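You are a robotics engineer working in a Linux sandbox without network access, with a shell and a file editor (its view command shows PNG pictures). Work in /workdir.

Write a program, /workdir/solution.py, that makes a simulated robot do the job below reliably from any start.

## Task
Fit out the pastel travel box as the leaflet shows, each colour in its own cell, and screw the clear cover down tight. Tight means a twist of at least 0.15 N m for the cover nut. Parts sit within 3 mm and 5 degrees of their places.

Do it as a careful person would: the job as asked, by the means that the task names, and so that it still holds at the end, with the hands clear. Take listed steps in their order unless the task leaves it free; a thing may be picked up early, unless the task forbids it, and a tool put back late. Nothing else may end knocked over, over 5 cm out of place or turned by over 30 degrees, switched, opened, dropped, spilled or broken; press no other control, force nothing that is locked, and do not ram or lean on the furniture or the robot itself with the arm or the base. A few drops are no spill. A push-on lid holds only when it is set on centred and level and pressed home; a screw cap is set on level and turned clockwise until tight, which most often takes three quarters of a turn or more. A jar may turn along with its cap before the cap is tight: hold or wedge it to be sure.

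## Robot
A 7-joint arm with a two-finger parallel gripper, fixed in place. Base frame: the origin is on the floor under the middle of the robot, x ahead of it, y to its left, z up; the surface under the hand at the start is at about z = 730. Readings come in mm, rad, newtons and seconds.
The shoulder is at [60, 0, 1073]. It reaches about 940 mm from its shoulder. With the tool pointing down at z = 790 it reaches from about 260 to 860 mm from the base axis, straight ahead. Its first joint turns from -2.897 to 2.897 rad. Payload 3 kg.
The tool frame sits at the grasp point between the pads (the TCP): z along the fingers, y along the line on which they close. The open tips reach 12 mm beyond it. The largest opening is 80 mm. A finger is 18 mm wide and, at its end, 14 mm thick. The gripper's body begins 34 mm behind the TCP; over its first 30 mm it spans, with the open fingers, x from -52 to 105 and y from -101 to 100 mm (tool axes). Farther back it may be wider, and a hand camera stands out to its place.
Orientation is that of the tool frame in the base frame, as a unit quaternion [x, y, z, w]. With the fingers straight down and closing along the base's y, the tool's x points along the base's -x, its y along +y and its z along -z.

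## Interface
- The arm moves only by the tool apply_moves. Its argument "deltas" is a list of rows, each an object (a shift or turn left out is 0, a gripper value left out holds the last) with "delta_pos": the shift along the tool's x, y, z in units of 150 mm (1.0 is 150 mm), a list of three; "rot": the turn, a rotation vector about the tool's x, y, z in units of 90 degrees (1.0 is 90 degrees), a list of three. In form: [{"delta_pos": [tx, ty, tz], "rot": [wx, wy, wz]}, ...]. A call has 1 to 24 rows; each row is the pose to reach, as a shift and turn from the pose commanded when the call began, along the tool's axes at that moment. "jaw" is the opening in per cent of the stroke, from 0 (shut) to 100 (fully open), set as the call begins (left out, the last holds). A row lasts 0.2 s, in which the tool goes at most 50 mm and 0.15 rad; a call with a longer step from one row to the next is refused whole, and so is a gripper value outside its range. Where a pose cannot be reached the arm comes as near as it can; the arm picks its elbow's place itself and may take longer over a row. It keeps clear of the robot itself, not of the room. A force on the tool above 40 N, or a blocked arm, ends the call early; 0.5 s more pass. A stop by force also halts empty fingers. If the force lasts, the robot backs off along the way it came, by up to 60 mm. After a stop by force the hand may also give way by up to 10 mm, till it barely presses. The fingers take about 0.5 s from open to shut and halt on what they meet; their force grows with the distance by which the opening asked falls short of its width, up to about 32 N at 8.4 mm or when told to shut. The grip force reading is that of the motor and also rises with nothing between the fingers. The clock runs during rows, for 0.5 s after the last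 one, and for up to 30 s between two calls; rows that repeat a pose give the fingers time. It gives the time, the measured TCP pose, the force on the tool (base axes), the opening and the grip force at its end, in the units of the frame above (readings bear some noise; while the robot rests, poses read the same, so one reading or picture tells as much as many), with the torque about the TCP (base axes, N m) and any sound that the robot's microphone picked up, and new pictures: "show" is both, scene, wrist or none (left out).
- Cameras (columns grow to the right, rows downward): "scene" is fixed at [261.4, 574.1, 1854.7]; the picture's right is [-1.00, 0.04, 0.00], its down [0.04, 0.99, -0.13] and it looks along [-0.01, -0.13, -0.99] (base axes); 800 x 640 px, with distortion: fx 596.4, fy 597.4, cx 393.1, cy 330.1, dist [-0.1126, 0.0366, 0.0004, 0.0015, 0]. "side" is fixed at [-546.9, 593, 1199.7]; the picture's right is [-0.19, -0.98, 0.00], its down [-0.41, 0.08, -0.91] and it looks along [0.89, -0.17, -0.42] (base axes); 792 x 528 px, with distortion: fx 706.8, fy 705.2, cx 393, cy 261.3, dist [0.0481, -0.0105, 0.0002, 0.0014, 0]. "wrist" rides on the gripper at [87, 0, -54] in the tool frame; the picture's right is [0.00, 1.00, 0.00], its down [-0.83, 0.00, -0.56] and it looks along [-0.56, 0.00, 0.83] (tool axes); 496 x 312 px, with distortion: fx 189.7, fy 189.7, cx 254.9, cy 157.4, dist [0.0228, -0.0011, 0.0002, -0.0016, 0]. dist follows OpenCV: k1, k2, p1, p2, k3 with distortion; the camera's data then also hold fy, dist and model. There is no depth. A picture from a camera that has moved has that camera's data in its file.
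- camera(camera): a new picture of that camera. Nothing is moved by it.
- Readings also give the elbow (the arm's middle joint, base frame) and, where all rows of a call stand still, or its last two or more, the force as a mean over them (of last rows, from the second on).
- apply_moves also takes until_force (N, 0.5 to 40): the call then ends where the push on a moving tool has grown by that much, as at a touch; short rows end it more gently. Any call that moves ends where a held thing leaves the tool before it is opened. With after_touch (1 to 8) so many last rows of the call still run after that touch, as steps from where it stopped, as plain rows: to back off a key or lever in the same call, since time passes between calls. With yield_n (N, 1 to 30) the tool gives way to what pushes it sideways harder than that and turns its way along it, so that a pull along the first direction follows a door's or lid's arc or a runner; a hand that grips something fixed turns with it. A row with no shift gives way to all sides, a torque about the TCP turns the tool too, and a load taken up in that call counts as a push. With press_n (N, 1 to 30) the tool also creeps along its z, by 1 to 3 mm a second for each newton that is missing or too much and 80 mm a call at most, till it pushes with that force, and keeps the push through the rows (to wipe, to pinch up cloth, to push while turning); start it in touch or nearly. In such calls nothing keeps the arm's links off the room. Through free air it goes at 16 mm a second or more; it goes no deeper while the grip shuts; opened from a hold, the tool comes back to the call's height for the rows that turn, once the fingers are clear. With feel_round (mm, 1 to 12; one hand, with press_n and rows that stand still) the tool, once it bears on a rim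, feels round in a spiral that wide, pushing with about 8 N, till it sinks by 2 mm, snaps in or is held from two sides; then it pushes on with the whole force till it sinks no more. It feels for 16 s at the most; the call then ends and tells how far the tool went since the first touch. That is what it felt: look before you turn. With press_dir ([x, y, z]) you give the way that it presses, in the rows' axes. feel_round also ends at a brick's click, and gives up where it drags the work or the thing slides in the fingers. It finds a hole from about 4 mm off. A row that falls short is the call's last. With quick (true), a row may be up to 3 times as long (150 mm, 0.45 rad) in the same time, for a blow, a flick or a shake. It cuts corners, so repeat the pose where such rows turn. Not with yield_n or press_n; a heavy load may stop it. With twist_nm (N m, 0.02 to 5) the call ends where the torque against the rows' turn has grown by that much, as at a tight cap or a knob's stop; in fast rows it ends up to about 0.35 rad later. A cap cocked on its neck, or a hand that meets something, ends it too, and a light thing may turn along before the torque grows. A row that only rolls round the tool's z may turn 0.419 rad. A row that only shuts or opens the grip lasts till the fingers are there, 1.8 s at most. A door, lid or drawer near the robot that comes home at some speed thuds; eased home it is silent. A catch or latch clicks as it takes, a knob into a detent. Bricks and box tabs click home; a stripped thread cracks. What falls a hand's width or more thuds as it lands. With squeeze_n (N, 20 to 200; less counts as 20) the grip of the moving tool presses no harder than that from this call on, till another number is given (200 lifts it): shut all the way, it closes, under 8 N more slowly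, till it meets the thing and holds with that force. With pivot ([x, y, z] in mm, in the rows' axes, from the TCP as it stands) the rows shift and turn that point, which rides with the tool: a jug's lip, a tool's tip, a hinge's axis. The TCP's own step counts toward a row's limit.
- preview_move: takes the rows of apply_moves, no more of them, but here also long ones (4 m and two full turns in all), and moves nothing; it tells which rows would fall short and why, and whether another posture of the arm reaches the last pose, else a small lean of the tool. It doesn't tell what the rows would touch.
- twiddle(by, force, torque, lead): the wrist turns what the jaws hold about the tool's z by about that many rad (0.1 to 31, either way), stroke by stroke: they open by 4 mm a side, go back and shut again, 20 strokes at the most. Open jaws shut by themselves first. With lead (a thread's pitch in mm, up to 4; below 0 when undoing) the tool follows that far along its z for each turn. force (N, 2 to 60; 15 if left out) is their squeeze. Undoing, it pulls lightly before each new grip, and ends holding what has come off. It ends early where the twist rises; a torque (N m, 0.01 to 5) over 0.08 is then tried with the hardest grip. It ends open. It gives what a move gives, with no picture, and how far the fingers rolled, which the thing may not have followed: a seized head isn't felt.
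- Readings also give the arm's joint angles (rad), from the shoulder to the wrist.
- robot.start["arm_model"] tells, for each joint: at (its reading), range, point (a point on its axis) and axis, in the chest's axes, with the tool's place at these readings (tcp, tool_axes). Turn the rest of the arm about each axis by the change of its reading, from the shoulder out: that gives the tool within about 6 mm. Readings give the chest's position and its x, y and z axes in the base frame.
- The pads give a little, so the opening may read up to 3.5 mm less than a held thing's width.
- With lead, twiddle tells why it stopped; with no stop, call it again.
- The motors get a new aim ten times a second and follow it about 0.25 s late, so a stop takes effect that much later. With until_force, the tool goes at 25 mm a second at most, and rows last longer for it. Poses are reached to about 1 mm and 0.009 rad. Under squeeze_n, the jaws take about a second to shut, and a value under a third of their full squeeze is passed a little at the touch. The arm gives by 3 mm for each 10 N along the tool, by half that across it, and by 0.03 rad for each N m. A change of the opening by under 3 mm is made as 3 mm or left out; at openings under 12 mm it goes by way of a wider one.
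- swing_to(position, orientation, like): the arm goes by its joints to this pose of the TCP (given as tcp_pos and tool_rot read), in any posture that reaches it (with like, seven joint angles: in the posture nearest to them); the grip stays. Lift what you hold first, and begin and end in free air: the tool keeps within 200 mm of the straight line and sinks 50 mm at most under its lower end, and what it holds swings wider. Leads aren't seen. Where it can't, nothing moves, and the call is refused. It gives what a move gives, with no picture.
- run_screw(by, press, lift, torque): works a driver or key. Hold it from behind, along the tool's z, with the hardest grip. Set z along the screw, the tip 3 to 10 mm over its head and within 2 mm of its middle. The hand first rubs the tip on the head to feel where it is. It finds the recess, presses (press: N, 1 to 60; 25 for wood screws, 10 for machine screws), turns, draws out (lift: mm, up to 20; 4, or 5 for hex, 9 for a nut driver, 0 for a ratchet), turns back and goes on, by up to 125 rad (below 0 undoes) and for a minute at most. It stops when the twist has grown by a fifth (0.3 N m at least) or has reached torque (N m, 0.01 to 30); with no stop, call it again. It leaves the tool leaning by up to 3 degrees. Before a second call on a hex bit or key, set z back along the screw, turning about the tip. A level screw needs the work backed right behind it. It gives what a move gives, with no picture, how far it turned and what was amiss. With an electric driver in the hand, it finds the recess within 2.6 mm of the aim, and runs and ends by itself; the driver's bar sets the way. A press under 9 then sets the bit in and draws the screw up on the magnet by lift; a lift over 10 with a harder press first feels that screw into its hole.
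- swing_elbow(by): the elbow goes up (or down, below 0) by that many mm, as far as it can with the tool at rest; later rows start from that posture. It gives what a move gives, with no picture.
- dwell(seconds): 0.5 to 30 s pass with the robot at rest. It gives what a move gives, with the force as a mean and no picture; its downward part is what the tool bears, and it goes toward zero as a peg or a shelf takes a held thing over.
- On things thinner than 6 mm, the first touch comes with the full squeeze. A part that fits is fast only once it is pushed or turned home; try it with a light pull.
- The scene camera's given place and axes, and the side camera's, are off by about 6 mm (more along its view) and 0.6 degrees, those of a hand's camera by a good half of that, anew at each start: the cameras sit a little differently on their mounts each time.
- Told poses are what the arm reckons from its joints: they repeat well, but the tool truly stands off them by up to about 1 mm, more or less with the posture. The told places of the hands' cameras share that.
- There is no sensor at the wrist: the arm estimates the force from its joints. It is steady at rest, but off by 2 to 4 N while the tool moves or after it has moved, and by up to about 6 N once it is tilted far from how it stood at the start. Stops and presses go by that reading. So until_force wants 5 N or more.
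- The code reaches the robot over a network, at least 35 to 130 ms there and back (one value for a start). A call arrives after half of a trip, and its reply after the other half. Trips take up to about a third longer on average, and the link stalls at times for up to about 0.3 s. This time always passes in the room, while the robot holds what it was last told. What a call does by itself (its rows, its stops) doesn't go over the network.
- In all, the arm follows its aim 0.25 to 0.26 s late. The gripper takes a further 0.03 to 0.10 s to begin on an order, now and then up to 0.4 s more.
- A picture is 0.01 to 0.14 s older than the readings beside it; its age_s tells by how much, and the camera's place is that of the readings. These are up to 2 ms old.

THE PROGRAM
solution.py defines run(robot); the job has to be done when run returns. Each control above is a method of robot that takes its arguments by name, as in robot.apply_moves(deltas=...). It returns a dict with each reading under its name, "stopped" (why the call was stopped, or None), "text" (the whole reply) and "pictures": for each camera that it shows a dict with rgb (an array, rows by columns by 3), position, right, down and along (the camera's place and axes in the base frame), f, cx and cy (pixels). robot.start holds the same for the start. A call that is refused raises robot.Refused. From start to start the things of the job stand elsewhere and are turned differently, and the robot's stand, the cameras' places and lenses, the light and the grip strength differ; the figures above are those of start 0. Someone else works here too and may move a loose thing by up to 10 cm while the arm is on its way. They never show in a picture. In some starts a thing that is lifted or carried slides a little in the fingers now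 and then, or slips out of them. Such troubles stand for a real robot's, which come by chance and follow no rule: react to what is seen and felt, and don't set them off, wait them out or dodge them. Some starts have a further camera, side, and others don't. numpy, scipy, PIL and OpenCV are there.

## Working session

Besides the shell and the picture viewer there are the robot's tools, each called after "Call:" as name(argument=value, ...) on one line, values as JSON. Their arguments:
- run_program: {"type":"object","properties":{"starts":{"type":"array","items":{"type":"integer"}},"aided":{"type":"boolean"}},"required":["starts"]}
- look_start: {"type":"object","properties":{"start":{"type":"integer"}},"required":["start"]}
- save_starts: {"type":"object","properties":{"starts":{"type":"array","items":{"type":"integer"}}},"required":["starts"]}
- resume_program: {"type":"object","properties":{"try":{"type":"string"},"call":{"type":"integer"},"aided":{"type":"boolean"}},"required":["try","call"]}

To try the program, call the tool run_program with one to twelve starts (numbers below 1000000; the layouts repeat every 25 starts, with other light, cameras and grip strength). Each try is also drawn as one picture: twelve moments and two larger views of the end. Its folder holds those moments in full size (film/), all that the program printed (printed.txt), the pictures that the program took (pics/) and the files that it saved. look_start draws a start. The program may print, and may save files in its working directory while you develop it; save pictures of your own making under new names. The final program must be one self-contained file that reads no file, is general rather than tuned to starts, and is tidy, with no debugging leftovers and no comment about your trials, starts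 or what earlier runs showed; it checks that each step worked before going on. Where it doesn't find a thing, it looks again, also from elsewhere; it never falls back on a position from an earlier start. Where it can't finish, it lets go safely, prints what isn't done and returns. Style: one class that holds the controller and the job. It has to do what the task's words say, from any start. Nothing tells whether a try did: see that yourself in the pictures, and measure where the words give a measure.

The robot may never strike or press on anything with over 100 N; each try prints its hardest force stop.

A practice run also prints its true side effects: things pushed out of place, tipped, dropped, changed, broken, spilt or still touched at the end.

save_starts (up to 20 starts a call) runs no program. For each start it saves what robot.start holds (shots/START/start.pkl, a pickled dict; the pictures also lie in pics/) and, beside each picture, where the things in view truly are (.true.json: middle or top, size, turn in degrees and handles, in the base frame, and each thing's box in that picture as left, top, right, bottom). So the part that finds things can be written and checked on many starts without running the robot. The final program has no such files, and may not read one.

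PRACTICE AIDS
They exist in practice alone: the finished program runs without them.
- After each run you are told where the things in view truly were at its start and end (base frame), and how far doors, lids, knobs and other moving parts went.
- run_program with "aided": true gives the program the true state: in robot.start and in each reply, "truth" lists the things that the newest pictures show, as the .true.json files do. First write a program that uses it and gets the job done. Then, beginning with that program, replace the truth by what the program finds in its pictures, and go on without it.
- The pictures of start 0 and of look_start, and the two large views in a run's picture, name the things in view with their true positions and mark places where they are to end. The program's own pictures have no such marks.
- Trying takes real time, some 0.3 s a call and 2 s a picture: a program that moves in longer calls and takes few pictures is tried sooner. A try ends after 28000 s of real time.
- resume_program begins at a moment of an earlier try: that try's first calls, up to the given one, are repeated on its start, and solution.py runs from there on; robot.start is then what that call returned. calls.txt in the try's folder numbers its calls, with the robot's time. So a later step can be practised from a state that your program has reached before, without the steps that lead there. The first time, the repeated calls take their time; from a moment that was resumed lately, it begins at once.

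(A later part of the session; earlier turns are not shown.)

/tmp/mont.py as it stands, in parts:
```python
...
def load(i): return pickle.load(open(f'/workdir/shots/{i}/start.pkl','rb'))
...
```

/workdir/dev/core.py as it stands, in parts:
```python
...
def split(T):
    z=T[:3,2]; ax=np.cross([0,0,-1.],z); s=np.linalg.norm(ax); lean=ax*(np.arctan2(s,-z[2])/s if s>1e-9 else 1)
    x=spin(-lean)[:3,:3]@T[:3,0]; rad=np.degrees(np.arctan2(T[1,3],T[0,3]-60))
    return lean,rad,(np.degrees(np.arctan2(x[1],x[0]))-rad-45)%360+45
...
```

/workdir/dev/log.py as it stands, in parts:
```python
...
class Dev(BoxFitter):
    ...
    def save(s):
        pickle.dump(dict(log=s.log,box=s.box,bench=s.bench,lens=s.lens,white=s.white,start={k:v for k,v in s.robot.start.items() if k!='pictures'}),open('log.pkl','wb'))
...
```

Call:
run_program(starts=[62021,113022,224023,335024,446000,557001,668002,779003,880004,991005,102006,213007])

```text
start 62021: the program ran to its end; ended at 1287 s after 1026 calls; force stops 0; side effects: none; picture: runs/084_start62021/film.png
truly, at the start (base frame, mm): pastel travel box middle [500.0, 387.0, 764.0], turned -45.0 degrees; short divider middle [380.0, 636.0, 747.0], turned -59.0 degrees; short divider middle [556.0, 511.0, 747.0], turned -45.0 degrees; short divider middle [570.0, 191.0, 747.0], turned -128.0 degrees; long divider middle [397.0, 284.0, 747.0], turned -45.0 degrees; long divider middle [423.0, 310.0, 747.0], turned -45.0 degrees; jumbo pastel middle [238.0, 432.0, 748.0], turned -27.0 degrees; jumbo pastel middle [184.0, 771.0, 739.0], turned -53.0 degrees; jumbo pastel middle [133.0, 626.0, 746.0], turned 148.0 degrees; jumbo pastel middle [165.0, 686.0, 739.0], turned -145.0 degrees; jumbo pastel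 middle [173.0, 529.0, 748.0], turned -19.0 degrees; jumbo pastel middle [328.0, 629.0, 748.0], turned -48.0 degrees; jumbo pastel middle [223.0, 614.0, 748.0], turned -133.0 degrees; jumbo pastel middle [280.0, 747.0, 748.0], turned 77.0 degrees; jumbo pastel middle [363.0, 544.0, 748.0], turned 169.0 degrees; jumbo pastel middle [368.0, 726.0, 748.0], turned -126.0 degrees
truly, at the end (base frame, mm): pastel travel box middle [502.0, 386.0, 764.0], turned -45.0 degrees; short divider middle [510.0, 392.0, 755.0], turned -135.0 degrees; short divider middle [464.0, 438.0, 755.0], turned 45.0 degrees; short divider middle [555.0, 347.0, 755.0], turned -135.0 degrees; long divider middle [496.0, 379.0, 755.0], turned -45.0 degrees; long divider middle [523.0, 406.0, 755.0], turned -45.0 degrees; jumbo pastel middle [469.0, 487.0, 756.0], turned -45.0 degrees; jumbo pastel middle [515.0, 441.0, 756.0], turned -45.0 degrees; jumbo pastel middle [560.0, 397.0, 756.0], turned 135.0 degrees; jumbo pastel middle [604.0, 352.0, 756.0], turned 135.0 degrees; jumbo pastel middle [443.0, 460.0, 756.0], turned -45.0 degrees; jumbo pastel middle [488.0, 415.0, 756.0], turned -45.0 degrees; jumbo pastel middle [532.0, 370.0, 756.0], turned 135.0 degrees; jumbo pastel middle [576.0, 326.0, 756.0], turned -45.0 degrees; jumbo pastel middle [415.0, 433.0, 756.0], turned 135.0 degrees; jumbo pastel middle [460.0, 388.0, 756.0], turned 135.0 degrees
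The box is fitted out and both nuts are tight.

start 113022: the program ran to its end; ended at 1249 s after 641 calls; force stops 0; side effects: none; picture: runs/084_start113022/film.png
truly, at the start (base frame, mm): pastel travel box middle [480.0, 414.0, 764.0], turned -45.0 degrees; short divider middle [382.0, 710.0, 747.0], turned -149.0 degrees; short divider middle [536.0, 539.0, 747.0], turned -45.0 degrees; short divider middle [644.0, 431.0, 747.0], turned -45.0 degrees; long divider middle [378.0, 312.0, 747.0], turned -45.0 degrees; long divider middle [403.0, 337.0, 747.0], turned -45.0 degrees; jumbo pastel middle [287.0, 611.0, 748.0], turned 158.0 degrees; jumbo pastel middle [6.0, 651.0, 739.0], turned 131.0 degrees; jumbo pastel middle [74.0, 784.0, 739.0], turned -15.0 degrees; jumbo pastel middle [225.0, 485.0, 748.0], turned -170.0 degrees; jumbo pastel middle [138.0, 545.0, 748.0], turned 108.0 degrees; jumbo pastel middle [285.0, 703.0, 748.0], turned 115.0 degrees; jumbo pastel middle [210.0, 652.0, 748.0], turned -38.0 degrees; jumbo pastel middle [376.0, 625.0, 748.0], turned 81.0 degrees; jumbo pastel middle [109.0, 716.0, 739.0], turned -3.0 degrees; jumbo pastel middle [268.0, 787.0, 748.0], turned 38.0 degrees
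truly, at the end (base frame, mm): pastel travel box middle [482.0, 415.0, 764.0], turned -43.0 degrees; short divider middle [442.0, 466.0, 755.0], turned -133.0 degrees; short divider middle [318.0, 548.0, 747.0], turned -105.0 degrees; short divider middle [489.0, 422.0, 755.0], turned 47.0 degrees; long divider middle [378.0, 312.0, 747.0], turned -45.0 degrees; long divider middle [403.0, 337.0, 747.0], turned -45.0 degrees; jumbo pastel middle [287.0, 611.0, 748.0], turned 158.0 degrees; jumbo pastel middle [6.0, 651.0, 739.0], turned 131.0 degrees; jumbo pastel middle [74.0, 784.0, 739.0], turned -15.0 degrees; jumbo pastel middle [225.0, 485.0, 748.0], turned -170.0 degrees; jumbo pastel middle [138.0, 545.0, 748.0], turned 108.0 degrees; jumbo pastel middle [285.0, 703.0, 748.0], turned 115.0 degrees; jumbo pastel middle [210.0, 652.0, 748.0], turned -38.0 degrees; jumbo pastel middle [377.0, 625.0, 748.0], turned 81.0 degrees; jumbo pastel middle [109.0, 716.0, 739.0], turned -3.0 degrees; jumbo pastel middle [268.0, 787.0, 748.0], turned 38.0 degrees
Stopped: the short divider is not where it was. Not done: short divider, short divider, long divider, long divider, yellow pastel, orange pastel, red pastel, pink pastel, green pastel, teal pastel, blue pastel, purple pastel, white pastel, grey pastel, brown pastel, black pastel, cover, nut, nut

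start 224023: the program ran to its end; ended at 1239 s after 974 calls; force stops 0; side effects: none; picture: runs/084_start224023/film.png
truly, at the start (base frame, mm): pastel travel box middle [507.0, 389.0, 764.0], turned -44.0 degrees; short divider middle [453.0, 620.0, 747.0], turned -44.0 degrees; short divider middle [562.0, 514.0, 747.0], turned -44.0 degrees; short divider middle [671.0, 408.0, 747.0], turned -44.0 degrees; long divider middle [406.0, 285.0, 747.0], turned -44.0 degrees; long divider middle [431.0, 311.0, 747.0], turned -44.0 degrees; jumbo pastel middle [268.0, 595.0, 748.0], turned -133.0 degrees; jumbo pastel middle [121.0, 718.0, 739.0], turned 30.0 degrees; jumbo pastel middle [324.0, 524.0, 748.0], turned -44.0 degrees; jumbo pastel middle [115.0, 618.0, 744.0], turned 132.0 degrees; jumbo pastel middle [178.0, 471.0, 748.0], turned 122.0 degrees; jumbo pastel middle [375.0, 591.0, 748.0], turned -4.0 degrees; jumbo pastel middle [208.0, 624.0, 748.0], turned 25.0 degrees; jumbo pastel middle [331.0, 722.0, 748.0], turned -36.0 degrees; jumbo pastel middle [265.0, 469.0, 748.0], turned -158.0 degrees; jumbo pastel middle [302.0, 673.0, 748.0], turned 0.0 degrees
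truly, at the end (base frame, mm): pastel travel box middle [510.0, 389.0, 764.0], turned -44.0 degrees; short divider middle [472.0, 441.0, 755.0], turned -134.0 degrees; short divider middle [517.0, 397.0, 755.0], turned -134.0 degrees; short divider middle [564.0, 352.0, 755.0], turned 46.0 degrees; long divider middle [504.0, 383.0, 755.0], turned -44.0 degrees; long divider middle [531.0, 410.0, 755.0], turned -44.0 degrees; jumbo pastel middle [474.0, 492.0, 756.0], turned 136.0 degrees; jumbo pastel middle [522.0, 447.0, 756.0], turned -43.0 degrees; jumbo pastel middle [567.0, 400.0, 756.0], turned -44.0 degrees; jumbo pastel middle [613.0, 356.0, 756.0], turned 136.0 degrees; jumbo pastel middle [448.0, 463.0, 756.0], turned 136.0 degrees; jumbo pastel middle [494.0, 420.0, 756.0], turned -43.0 degrees; jumbo pastel middle [542.0, 374.0, 756.0], turned -43.0 degrees; jumbo pastel middle [587.0, 329.0, 756.0], turned -44.0 degrees; jumbo pastel middle [422.0, 437.0, 756.0], turned 136.0 degrees; jumbo pastel middle [469.0, 391.0, 756.0], turned -44.0 degrees
The box is fitted out and both nuts are tight.

start 335024: the program ran to its end; ended at 1220 s after 978 calls; force stops 0; side effects: none; picture: runs/084_start335024/film.png
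truly, at the start (base frame, mm): pastel travel box middle [424.0, 350.0, 764.0], turned -43.0 degrees; short divider middle [365.0, 580.0, 747.0], turned -43.0 degrees; short divider middle [476.0, 476.0, 747.0], turned -43.0 degrees; short divider middle [587.0, 372.0, 747.0], turned -43.0 degrees; long divider middle [324.0, 244.0, 747.0], turned -43.0 degrees; long divider middle [349.0, 271.0, 747.0], turned -43.0 degrees; jumbo pastel middle [-15.0, 612.0, 739.0], turned 90.0 degrees; jumbo pastel middle [123.0, 521.0, 748.0], turned -161.0 degrees; jumbo pastel middle [206.0, 576.0, 748.0], turned -165.0 degrees; jumbo pastel middle [171.0, 640.0, 748.0], turned 145.0 degrees; jumbo pastel middle [84.0, 696.0, 739.0], turned 133.0 degrees; jumbo pastel middle [195.0, 737.0, 746.0], turned 117.0 degrees; jumbo pastel middle [189.0, 499.0, 748.0], turned 58.0 degrees; jumbo pastel middle [285.0, 598.0, 748.0], turned -152.0 degrees; jumbo pastel middle [222.0, 443.0, 748.0], turned -39.0 degrees; jumbo pastel middle [252.0, 673.0, 748.0], turned -166.0 degrees
truly, at the end (base frame, mm): pastel travel box middle [427.0, 349.0, 764.0], turned -43.0 degrees; short divider middle [388.0, 400.0, 755.0], turned -133.0 degrees; short divider middle [481.0, 313.0, 755.0], turned -133.0 degrees; short divider middle [434.0, 356.0, 755.0], turned 47.0 degrees; long divider middle [421.0, 343.0, 755.0], turned -43.0 degrees; long divider middle [447.0, 370.0, 755.0], turned -43.0 degrees; jumbo pastel middle [391.0, 449.0, 756.0], turned 137.0 degrees; jumbo pastel middle [436.0, 406.0, 756.0], turned 137.0 degrees; jumbo pastel middle [483.0, 362.0, 756.0], turned 137.0 degrees; jumbo pastel middle [530.0, 317.0, 756.0], turned 137.0 degrees; jumbo pastel middle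 [364.0, 422.0, 756.0], turned 136.0 degrees; jumbo pastel middle [411.0, 377.0, 756.0], turned 136.0 degrees; jumbo pastel middle [457.0, 335.0, 756.0], turned -44.0 degrees; jumbo pastel middle [503.0, 291.0, 756.0], turned 137.0 degrees; jumbo pastel middle [338.0, 394.0, 756.0], turned -43.0 degrees; jumbo pastel middle [384.0, 351.0, 756.0], turned 136.0 degrees
The box is fitted out and both nuts are tight.

start 446000: the program ran to its end; ended at 1285 s after 966 calls; force stops 0; side effects: none; picture: runs/084_start446000/film.png
truly, at the start (base frame, mm): pastel travel box middle [429.0, 387.0, 764.0], turned -45.0 degrees; short divider middle [203.0, 771.0, 745.0], turned 126.0 degrees; short divider middle [448.0, 571.0, 747.0], turned -45.0 degrees; short divider middle [593.0, 404.0, 747.0], turned -45.0 degrees; long divider middle [327.0, 284.0, 747.0], turned -45.0 degrees; long divider middle [352.0, 310.0, 747.0], turned -45.0 degrees; jumbo pastel middle [215.0, 587.0, 748.0], turned -46.0 degrees; jumbo pastel middle [98.0, 517.0, 748.0], turned 58.0 degrees; jumbo pastel middle [150.0, 436.0, 748.0], turned 30.0 degrees; jumbo pastel middle [122.0, 667.0, 748.0], turned -89.0 degrees; jumbo pastel middle [51.0, 560.0, 748.0], turned 67.0 degrees; jumbo pastel middle [375.0, 713.0, 748.0], turned -93.0 degrees; jumbo pastel middle [175.0, 634.0, 748.0], turned 51.0 degrees; jumbo pastel middle [315.0, 571.0, 748.0], turned -49.0 degrees; jumbo pastel middle [186.0, 525.0, 748.0], turned -101.0 degrees; jumbo pastel middle [273.0, 696.0, 748.0], turned -106.0 degrees
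truly, at the end (base frame, mm): pastel travel box middle [429.0, 385.0, 764.0], turned -45.0 degrees; short divider middle [482.0, 346.0, 755.0], turned 45.0 degrees; short divider middle [391.0, 437.0, 755.0], turned -135.0 degrees; short divider middle [436.0, 392.0, 755.0], turned 45.0 degrees; long divider middle [423.0, 378.0, 755.0], turned -45.0 degrees; long divider middle [449.0, 405.0, 755.0], turned -45.0 degrees; jumbo pastel middle [395.0, 486.0, 756.0], turned -45.0 degrees; jumbo pastel middle [440.0, 441.0, 756.0], turned -45.0 degrees; jumbo pastel middle [485.0, 395.0, 756.0], turned -45.0 degrees; jumbo pastel middle [530.0, 350.0, 756.0], turned 135.0 degrees; jumbo pastel middle [367.0, 461.0, 756.0], turned -45.0 degrees; jumbo pastel middle [413.0, 414.0, 756.0], turned -45.0 degrees; jumbo pastel middle [459.0, 369.0, 756.0], turned -45.0 degrees; jumbo pastel middle [504.0, 324.0, 756.0], turned -45.0 degrees; jumbo pastel middle [341.0, 433.0, 756.0], turned -45.0 degrees; jumbo pastel middle [387.0, 387.0, 756.0], turned -45.0 degrees
The box is fitted out and both nuts are tight.

start 557001: the program ran to its end; ended at 1224 s after 961 calls; force stops 1, the hardest at 40 N; side effects: none; picture: runs/084_start557001/film.png
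truly, at the start (base frame, mm): pastel travel box middle [429.0, 387.0, 764.0], turned -45.0 degrees; short divider middle [378.0, 619.0, 747.0], turned -45.0 degrees; short divider middle [325.0, 684.0, 747.0], turned -126.0 degrees; short divider middle [593.0, 404.0, 747.0], turned -45.0 degrees; long divider middle [352.0, 221.0, 747.0], turned 135.0 degrees; long divider middle [352.0, 310.0, 747.0], turned -45.0 degrees; jumbo pastel middle [204.0, 674.0, 748.0], turned -28.0 degrees; jumbo pastel middle [126.0, 648.0, 748.0], turned 48.0 degrees; jumbo pastel middle [183.0, 558.0, 748.0], turned -105.0 degrees; jumbo pastel middle [6.0, 692.0, 739.0], turned -20.0 degrees; jumbo pastel middle [289.0, 524.0, 748.0], turned -144.0 degrees; jumbo pastel middle [323.0, 609.0, 748.0], turned 16.0 degrees; jumbo pastel middle [120.0, 748.0, 739.0], turned 138.0 degrees; jumbo pastel middle [436.0, 553.0, 748.0], turned -126.0 degrees; jumbo pastel middle [218.0, 433.0, 748.0], turned 64.0 degrees; jumbo pastel middle [186.0, 762.0, 745.0], turned 133.0 degrees
truly, at the end (base frame, mm): pastel travel box middle [429.0, 387.0, 764.0], turned -45.0 degrees; short divider middle [391.0, 439.0, 755.0], turned -135.0 degrees; short divider middle [481.0, 349.0, 755.0], turned -135.0 degrees; short divider middle [436.0, 394.0, 755.0], turned 45.0 degrees; long divider middle [422.0, 381.0, 755.0], turned 135.0 degrees; long divider middle [450.0, 407.0, 755.0], turned -45.0 degrees; jumbo pastel middle [395.0, 489.0, 756.0], turned -45.0 degrees; jumbo pastel middle [441.0, 443.0, 756.0], turned -45.0 degrees; jumbo pastel middle [485.0, 399.0, 756.0], turned 135.0 degrees; jumbo pastel middle [530.0, 353.0, 756.0], turned -45.0 degrees; jumbo pastel middle [368.0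, 462.0, 756.0], turned 135.0 degrees; jumbo pastel middle [413.0, 417.0, 756.0], turned -45.0 degrees; jumbo pastel middle [458.0, 371.0, 756.0], turned 135.0 degrees; jumbo pastel middle [503.0, 326.0, 756.0], turned 135.0 degrees; jumbo pastel middle [341.0, 435.0, 756.0], turned 135.0 degrees; jumbo pastel middle [386.0, 390.0, 756.0], turned 135.0 degrees
The box is fitted out and both nuts are tight.

start 668002: the program ran to its end; ended at 1212 s after 948 calls; force stops 0; side effects: none; picture: runs/084_start668002/film.png
truly, at the start (base frame, mm): pastel travel box middle [436.0, 391.0, 764.0], turned -44.0 degrees; short divider middle [382.0, 622.0, 747.0], turned -44.0 degrees; short divider middle [491.0, 516.0, 747.0], turned -44.0 degrees; short divider middle [599.0, 410.0, 747.0], turned -44.0 degrees; long divider middle [334.0, 287.0, 747.0], turned -44.0 degrees; long divider middle [359.0, 313.0, 747.0], turned -44.0 degrees; jumbo pastel middle [173.0, 686.0, 748.0], turned 100.0 degrees; jumbo pastel middle [220.0, 611.0, 748.0], turned 78.0 degrees; jumbo pastel middle [278.0, 531.0, 748.0], turned -50.0 degrees; jumbo pastel middle [46.0, 526.0, 748.0], turned 148.0 degrees; jumbo pastel middle [124.0, 725.0, 739.0], turned -151.0 degrees; jumbo pastel middle [243.0, 692.0, 748.0], turned 117.0 degrees; jumbo pastel middle [160.0, 545.0, 748.0], turned -55.0 degrees; jumbo pastel middle [318.0, 704.0, 748.0], turned -94.0 degrees; jumbo pastel middle [301.0, 577.0, 748.0], turned -45.0 degrees; jumbo pastel middle [201.0, 748.0, 748.0], turned 163.0 degrees
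truly, at the end (base frame, mm): pastel travel box middle [433.0, 391.0, 764.0], turned -44.0 degrees; short divider middle [441.0, 398.0, 755.0], turned -134.0 degrees; short divider middle [486.0, 353.0, 755.0], turned -134.0 degrees; short divider middle [395.0, 443.0, 755.0], turned 46.0 degrees; long divider middle [427.0, 385.0, 755.0], turned -44.0 degrees; long divider middle [454.0, 411.0, 755.0], turned -44.0 degrees; jumbo pastel middle [398.0, 492.0, 756.0], turned 135.0 degrees; jumbo pastel middle [443.0, 448.0, 756.0], turned 136.0 degrees; jumbo pastel middle [490.0, 402.0, 756.0], turned -44.0 degrees; jumbo pastel middle [535.0, 357.0, 756.0], turned 136.0 degrees; jumbo pastel middle [372.0, 466.0, 756.0], turned 135.0 degrees; jumbo pastel middle [417.0, 420.0, 756.0], turned 135.0 degrees; jumbo pastel middle [463.0, 375.0, 756.0], turned -45.0 degrees; jumbo pastel middle [509.0, 331.0, 756.0], turned 136.0 degrees; jumbo pastel middle [345.0, 438.0, 756.0], turned -45.0 degrees; jumbo pastel middle [391.0, 393.0, 756.0], turned 136.0 degrees
The box is fitted out and both nuts are tight.

start 779003: the program ran to its end; ended at 1194 s after 974 calls; force stops 0; side effects: none; picture: runs/084_start779003/film.png
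truly, at the start (base frame, mm): pastel travel box middle [429.0, 387.0, 764.0], turned -45.0 degrees; short divider middle [322.0, 713.0, 747.0], turned -149.0 degrees; short divider middle [486.0, 511.0, 747.0], turned -45.0 degrees; short divider middle [593.0, 404.0, 747.0], turned -45.0 degrees; long divider middle [356.0, 229.0, 747.0], turned 128.0 degrees; long divider middle [243.0, 424.0, 747.0], turned -48.0 degrees; jumbo pastel middle [120.0, 527.0, 748.0], turned 51.0 degrees; jumbo pastel middle [182.0, 641.0, 748.0], turned 143.0 degrees; jumbo pastel middle [103.0, 592.0, 748.0], turned -167.0 degrees; jumbo pastel middle [14.0, 678.0, 739.0], turned 45.0 degrees; jumbo pastel middle [40.0, 628.0, 739.0], turned -105.0 degrees; jumbo pastel middle [377.0, 595.0, 748.0], turned -52.0 degrees; jumbo pastel middle [98.0, 733.0, 739.0], turned -179.0 degrees; jumbo pastel middle [315.0, 571.0, 748.0], turned -49.0 degrees; jumbo pastel middle [239.0, 587.0, 748.0], turned -31.0 degrees; jumbo pastel middle [178.0, 718.0, 748.0], turned 52.0 degrees
truly, at the end (base frame, mm): pastel travel box middle [429.0, 386.0, 764.0], turned -45.0 degrees; short divider middle [481.0, 348.0, 755.0], turned -135.0 degrees; short divider middle [391.0, 438.0, 755.0], turned 45.0 degrees; short divider middle [436.0, 393.0, 755.0], turned 45.0 degrees; long divider middle [423.0, 379.0, 755.0], turned 135.0 degrees; long divider middle [449.0, 406.0, 755.0], turned -45.0 degrees; jumbo pastel middle [394.0, 488.0, 756.0], turned -45.0 degrees; jumbo pastel middle [440.0, 442.0, 756.0], turned 136.0 degrees; jumbo pastel middle [486.0, 397.0, 756.0], turned 135.0 degrees; jumbo pastel middle [531.0, 352.0, 756.0], turned -45.0 degrees; jumbo pastel middle [367.0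, 461.0, 756.0], turned 135.0 degrees; jumbo pastel middle [413.0, 416.0, 756.0], turned -45.0 degrees; jumbo pastel middle [460.0, 369.0, 756.0], turned 135.0 degrees; jumbo pastel middle [505.0, 325.0, 756.0], turned -45.0 degrees; jumbo pastel middle [341.0, 433.0, 756.0], turned -45.0 degrees; jumbo pastel middle [386.0, 390.0, 756.0], turned -45.0 degrees
The box is fitted out and both nuts are tight.

start 880004: the program ran to its end; ended at 1251 s after 1002 calls; force stops 0; side effects: none; picture: runs/084_start880004/film.png
truly, at the start (base frame, mm): pastel travel box middle [493.0, -323.0, 764.0], turned -135.0 degrees; short divider middle [917.0, -109.0, 738.0], turned 124.0 degrees; short divider middle [617.0, -380.0, 747.0], turned -135.0 degrees; short divider middle [510.0, -487.0, 747.0], turned -135.0 degrees; long divider middle [390.0, -221.0, 747.0], turned -135.0 degrees; long divider middle [416.0, -246.0, 747.0], turned -135.0 degrees; jumbo pastel middle [861.0, 78.0, 739.0], turned 76.0 degrees; jumbo pastel middle [692.0, -61.0, 748.0], turned 57.0 degrees; jumbo pastel middle [611.0, -130.0, 748.0], turned -8.0 degrees; jumbo pastel middle [697.0, 64.0, 748.0], turned -45.0 degrees; jumbo pastel middle [635.0, 8.0, 748.0], turned 18.0 degrees; jumbo pastel middle [812.0, -269.0, 748.0], turned -39.0 degrees; jumbo pastel middle [579.0, -67.0, 748.0], turned -44.0 degrees; jumbo pastel middle [723.0, -244.0, 748.0], turned -33.0 degrees; jumbo pastel middle [541.0, -111.0, 748.0], turned -108.0 degrees; jumbo pastel middle [846.0, -185.0, 748.0], turned -100.0 degrees
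truly, at the end (base frame, mm): pastel travel box middle [495.0, -323.0, 764.0], turned -135.0 degrees; short divider middle [457.0, -375.0, 755.0], turned 135.0 degrees; short divider middle [502.0, -330.0, 755.0], turned 135.0 degrees; short divider middle [547.0, -285.0, 755.0], turned -45.0 degrees; long divider middle [489.0, -316.0, 755.0], turned -135.0 degrees; long divider middle [515.0, -343.0, 755.0], turned -135.0 degrees; jumbo pastel middle [597.0, -289.0, 756.0], turned 45.0 degrees; jumbo pastel middle [552.0, -334.0, 756.0], turned 44.0 degrees; jumbo pastel middle [506.0, -380.0, 756.0], turned 45.0 degrees; jumbo pastel middle [461.0, -424.0, 756.0], turned -135.0 degrees; jumbo pastel middle [571.0, -261.0, 756.0], turned 45.0 degrees; jumbo pastel middle [525.0, -306.0, 756.0], turned -135.0 degrees; jumbo pastel middle [480.0, -352.0, 756.0], turned -135.0 degrees; jumbo pastel middle [435.0, -397.0, 756.0], turned -135.0 degrees; jumbo pastel middle [542.0, -235.0, 756.0], turned -135.0 degrees; jumbo pastel middle [498.0, -279.0, 756.0], turned -135.0 degrees
The box is fitted out and both nuts are tight.

start 991005: the program ran to its end; ended at 1307 s after 1031 calls; force stops 0; side effects: none; picture: runs/084_start991005/film.png
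truly, at the start (base frame, mm): pastel travel box middle [590.0, 63.0, 764.0], turned -89.0 degrees; short divider middle [725.0, 497.0, 739.0], turned -24.0 degrees; short divider middle [711.0, 372.0, 747.0], turned -58.0 degrees; short divider middle [720.0, -39.0, 747.0], turned -89.0 degrees; long divider middle [445.0, 60.0, 747.0], turned -89.0 degrees; long divider middle [481.0, 61.0, 747.0], turned -89.0 degrees; jumbo pastel middle [575.0, 355.0, 748.0], turned -90.0 degrees; jumbo pastel middle [463.0, 594.0, 739.0], turned -115.0 degrees; jumbo pastel middle [575.0, 260.0, 748.0], turned -128.0 degrees; jumbo pastel middle [424.0, 423.0, 748.0], turned -69.0 degrees; jumbo pastel middle [502.0, 258.0, 748.0], turned 21.0 degrees; jumbo pastel middle [635.0, 356.0, 748.0], turned -92.0 degrees; jumbo pastel middle [477.0, 527.0, 739.0], turned -142.0 degrees; jumbo pastel middle [661.0, 268.0, 748.0], turned -155.0 degrees; jumbo pastel middle [524.0, 322.0, 748.0], turned 9.0 degrees; jumbo pastel middle [640.0, 407.0, 748.0], turned 172.0 degrees
truly, at the end (base frame, mm): pastel travel box middle [593.0, 58.0, 764.0], turned -89.0 degrees; short divider middle [605.0, -6.0, 755.0], turned -179.0 degrees; short divider middle [603.0, 58.0, 755.0], turned 1.0 degrees; short divider middle [602.0, 122.0, 755.0], turned 1.0 degrees; long divider middle [585.0, 58.0, 755.0], turned -89.0 degrees; long divider middle [623.0, 58.0, 755.0], turned -89.0 degrees; jumbo pastel middle [640.0, 155.0, 756.0], turned -89.0 degrees; jumbo pastel middle [641.0, 90.0, 756.0], turned -89.0 degrees; jumbo pastel middle [642.0, 26.0, 756.0], turned -89.0 degrees; jumbo pastel middle [643.0, -37.0, 756.0], turned -89.0 degrees; jumbo pastel middle [602.0, 154.0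, 756.0], turned 91.0 degrees; jumbo pastel middle [603.0, 90.0, 756.0], turned -89.0 degrees; jumbo pastel middle [604.0, 26.0, 756.0], turned -89.0 degrees; jumbo pastel middle [606.0, -37.0, 756.0], turned 92.0 degrees; jumbo pastel middle [564.0, 154.0, 756.0], turned -88.0 degrees; jumbo pastel middle [565.0, 90.0, 756.0], turned 91.0 degrees
The box is fitted out and both nuts are tight.

start 102006: the program ran to its end; ended at 1215 s after 978 calls; force stops 0; side effects: none; picture: runs/084_start102006/film.png
truly, at the start (base frame, mm): pastel travel box middle [598.0, 24.0, 764.0], turned -89.0 degrees; short divider middle [752.0, 358.0, 747.0], turned -115.0 degrees; short divider middle [724.0, 74.0, 747.0], turned -89.0 degrees; short divider middle [707.0, -116.0, 747.0], turned 98.0 degrees; long divider middle [452.0, 21.0, 747.0], turned -89.0 degrees; long divider middle [488.0, 22.0, 747.0], turned -89.0 degrees; jumbo pastel middle [432.0, 353.0, 748.0], turned -119.0 degrees; jumbo pastel middle [422.0, 278.0, 748.0], turned -89.0 degrees; jumbo pastel middle [588.0, 318.0, 748.0], turned -55.0 degrees; jumbo pastel middle [458.0, 280.0, 748.0], turned 84.0 degrees; jumbo pastel middle [512.0, 398.0, 748.0], turned -116.0 degrees; jumbo pastel middle [641.0, 318.0, 748.0], turned -92.0 degrees; jumbo pastel middle [501.0, 537.0, 739.0], turned -10.0 degrees; jumbo pastel middle [675.0, 328.0, 748.0], turned 93.0 degrees; jumbo pastel middle [581.0, 413.0, 748.0], turned 75.0 degrees; jumbo pastel middle [699.0, 247.0, 748.0], turned 171.0 degrees
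truly, at the end (base frame, mm): pastel travel box middle [601.0, 28.0, 764.0], turned -89.0 degrees; short divider middle [612.0, -36.0, 755.0], turned -179.0 degrees; short divider middle [610.0, 92.0, 755.0], turned 1.0 degrees; short divider middle [611.0, 28.0, 755.0], turned -179.0 degrees; long divider middle [592.0, 28.0, 755.0], turned -89.0 degrees; long divider middle [630.0, 29.0, 755.0], turned -89.0 degrees; jumbo pastel middle [646.0, 125.0, 756.0], turned -89.0 degrees; jumbo pastel middle [648.0, 61.0, 756.0], turned -89.0 degrees; jumbo pastel middle [650.0, -3.0, 756.0], turned -89.0 degrees; jumbo pastel middle [650.0, -67.0, 756.0], turned 91.0 degrees; jumbo pastel middle [609.0, 124.0, 756.0], turned -89.0 degrees; jumbo pastel middle [610.0, 59.0, 756.0], turned -89.0 degrees; jumbo pastel middle [611.0, -4.0, 756.0], turned -89.0 degrees; jumbo pastel middle [613.0, -68.0, 756.0], turned 91.0 degrees; jumbo pastel middle [571.0, 123.0, 756.0], turned 91.0 degrees; jumbo pastel middle [572.0, 61.0, 756.0], turned 91.0 degrees
The box is fitted out and both nuts are tight.

start 213007: the program ran to its end; ended at 1243 s after 978 calls; force stops 0; side effects: none; picture: runs/084_start213007/film.png
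truly, at the start (base frame, mm): pastel travel box middle [415.0, 360.0, 764.0], turned -45.0 degrees; short divider middle [362.0, 592.0, 747.0], turned -45.0 degrees; short divider middle [470.0, 485.0, 747.0], turned -45.0 degrees; short divider middle [579.0, 378.0, 747.0], turned -45.0 degrees; long divider middle [313.0, 257.0, 747.0], turned -45.0 degrees; long divider middle [388.0, 250.0, 747.0], turned -42.0 degrees; jumbo pastel middle [110.0, 682.0, 744.0], turned 127.0 degrees; jumbo pastel middle [87.0, 443.0, 748.0], turned 146.0 degrees; jumbo pastel middle [118.0, 519.0, 748.0], turned -42.0 degrees; jumbo pastel middle [-32.0, 630.0, 739.0], turned 54.0 degrees; jumbo pastel middle [45.0, 535.0, 748.0], turned -2.0 degrees; jumbo pastel middle [203.0, 753.0, 747.0], turned 97.0 degrees; jumbo pastel middle [239.0, 501.0, 748.0], turned -31.0 degrees; jumbo pastel middle [183.0, 660.0, 748.0], turned -10.0 degrees; jumbo pastel middle [175.0, 546.0, 748.0], turned 54.0 degrees; jumbo pastel middle [266.0, 707.0, 748.0], turned 8.0 degrees
truly, at the end (base frame, mm): pastel travel box middle [415.0, 361.0, 764.0], turned -45.0 degrees; short divider middle [377.0, 412.0, 755.0], turned -135.0 degrees; short divider middle [422.0, 367.0, 755.0], turned -135.0 degrees; short divider middle [467.0, 322.0, 755.0], turned 45.0 degrees; long divider middle [408.0, 354.0, 755.0], turned -45.0 degrees; long divider middle [436.0, 381.0, 755.0], turned -45.0 degrees; jumbo pastel middle [381.0, 462.0, 756.0], turned 135.0 degrees; jumbo pastel middle [426.0, 417.0, 756.0], turned 135.0 degrees; jumbo pastel middle [471.0, 372.0, 756.0], turned -45.0 degrees; jumbo pastel middle [516.0, 327.0, 756.0], turned -45.0 degrees; jumbo pastel middle [354.0, 435.0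, 756.0], turned -45.0 degrees; jumbo pastel middle [400.0, 390.0, 756.0], turned 135.0 degrees; jumbo pastel middle [444.0, 345.0, 756.0], turned -45.0 degrees; jumbo pastel middle [489.0, 300.0, 756.0], turned -45.0 degrees; jumbo pastel middle [327.0, 410.0, 756.0], turned -45.0 degrees; jumbo pastel middle [372.0, 364.0, 756.0], turned -45.0 degrees
The box is fitted out and both nuts are tight.
```

```bash
cd /workdir; ls runs/084_start113022/pics | grep wrist.png | cut -d_ -f1 | sort -n | tr '\n' ' '; cat > /tmp/seq.py <<'E'
import sys,glob,os,json,numpy as np
from PIL import Image,ImageDraw
num=lambda p:int(os.path.basename(p).split('_')[0])
d=sys.argv[1]; lo=int(sys.argv[2])
ps=[p for p in sorted(glob.glob(d+'/pics/*_wrist.png'),key=num) if num(p)>=lo]
pos=np.array([json.load(open(p[:-4]+'.json'))['position'] for p in ps])
keep=[p for p,x in zip(ps,pos) if x[2]<905]
print([num(p) for p in keep])
W,H=496,312
for k in range(0,len(keep),16):
    s=Image.new('RGB',(W*4,H*4))
    for i,p in enumerate(keep[k:k+16]):
        im=Image.open(p).convert('RGB'); ImageDraw.Draw(im).text((4,4),os.path.basename(p),fill=(255,255,0)); s.paste(im,(W*(i%4),H*(i//4)))
    s.save(f'/tmp/seq{k//16}.png')
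E
python /tmp/seq.py runs/084_start113022 60
```

```text
000 004 007 009 012 015 018 020 023 025 027 030 040 042 044 047 049 051 054 056 058 061 064 067 069 071 074 076 078 081 084 086 093 095 112 115 117 124 126 142 149 152 154 156 158 160 162 165 167 170 172 176 178 180 182 184 186 188 191 195 197 199 201 203 205 208 210 217 219 237 247 249 251 254 257 259 261 263 265 267 269 272 274 277 279 281 283 285 287 290 292 295 297 299 301 304 306 312 314 332 342 344 346 348 350 352 354 356 359 361 363 365 367 369 371 373 375 377 379 382 384 386 388 390 392 395 397 403 405 423 432 434 437 439 441 443 445 447 449 451 453 456 458 460 462 464 466 468 470 473 475 477 479 481 483 486 488 494 496 514 523 525 527 529 531 533 535 537 539 542 544 547 549 551 553 555 557 559 561 563 565 567 569 571 573 576 580 582 584 586 589 591 593 595 597 599 601 603 605 607 609 611 613 615 617 621 623 625 627 629 631 633 637 639 641 644 646 648 650 652 654 657 659 661 663 665 667 669 671 673 675 677 679 681 683 685 688 690 [84, 86, 93, 95, 112, 115, 117, 124, 126, 142, 208, 210, 217, 219, 304, 306, 312, 314, 395, 397, 403, 405, 486, 488, 494, 496, 576, 633, 690]
```

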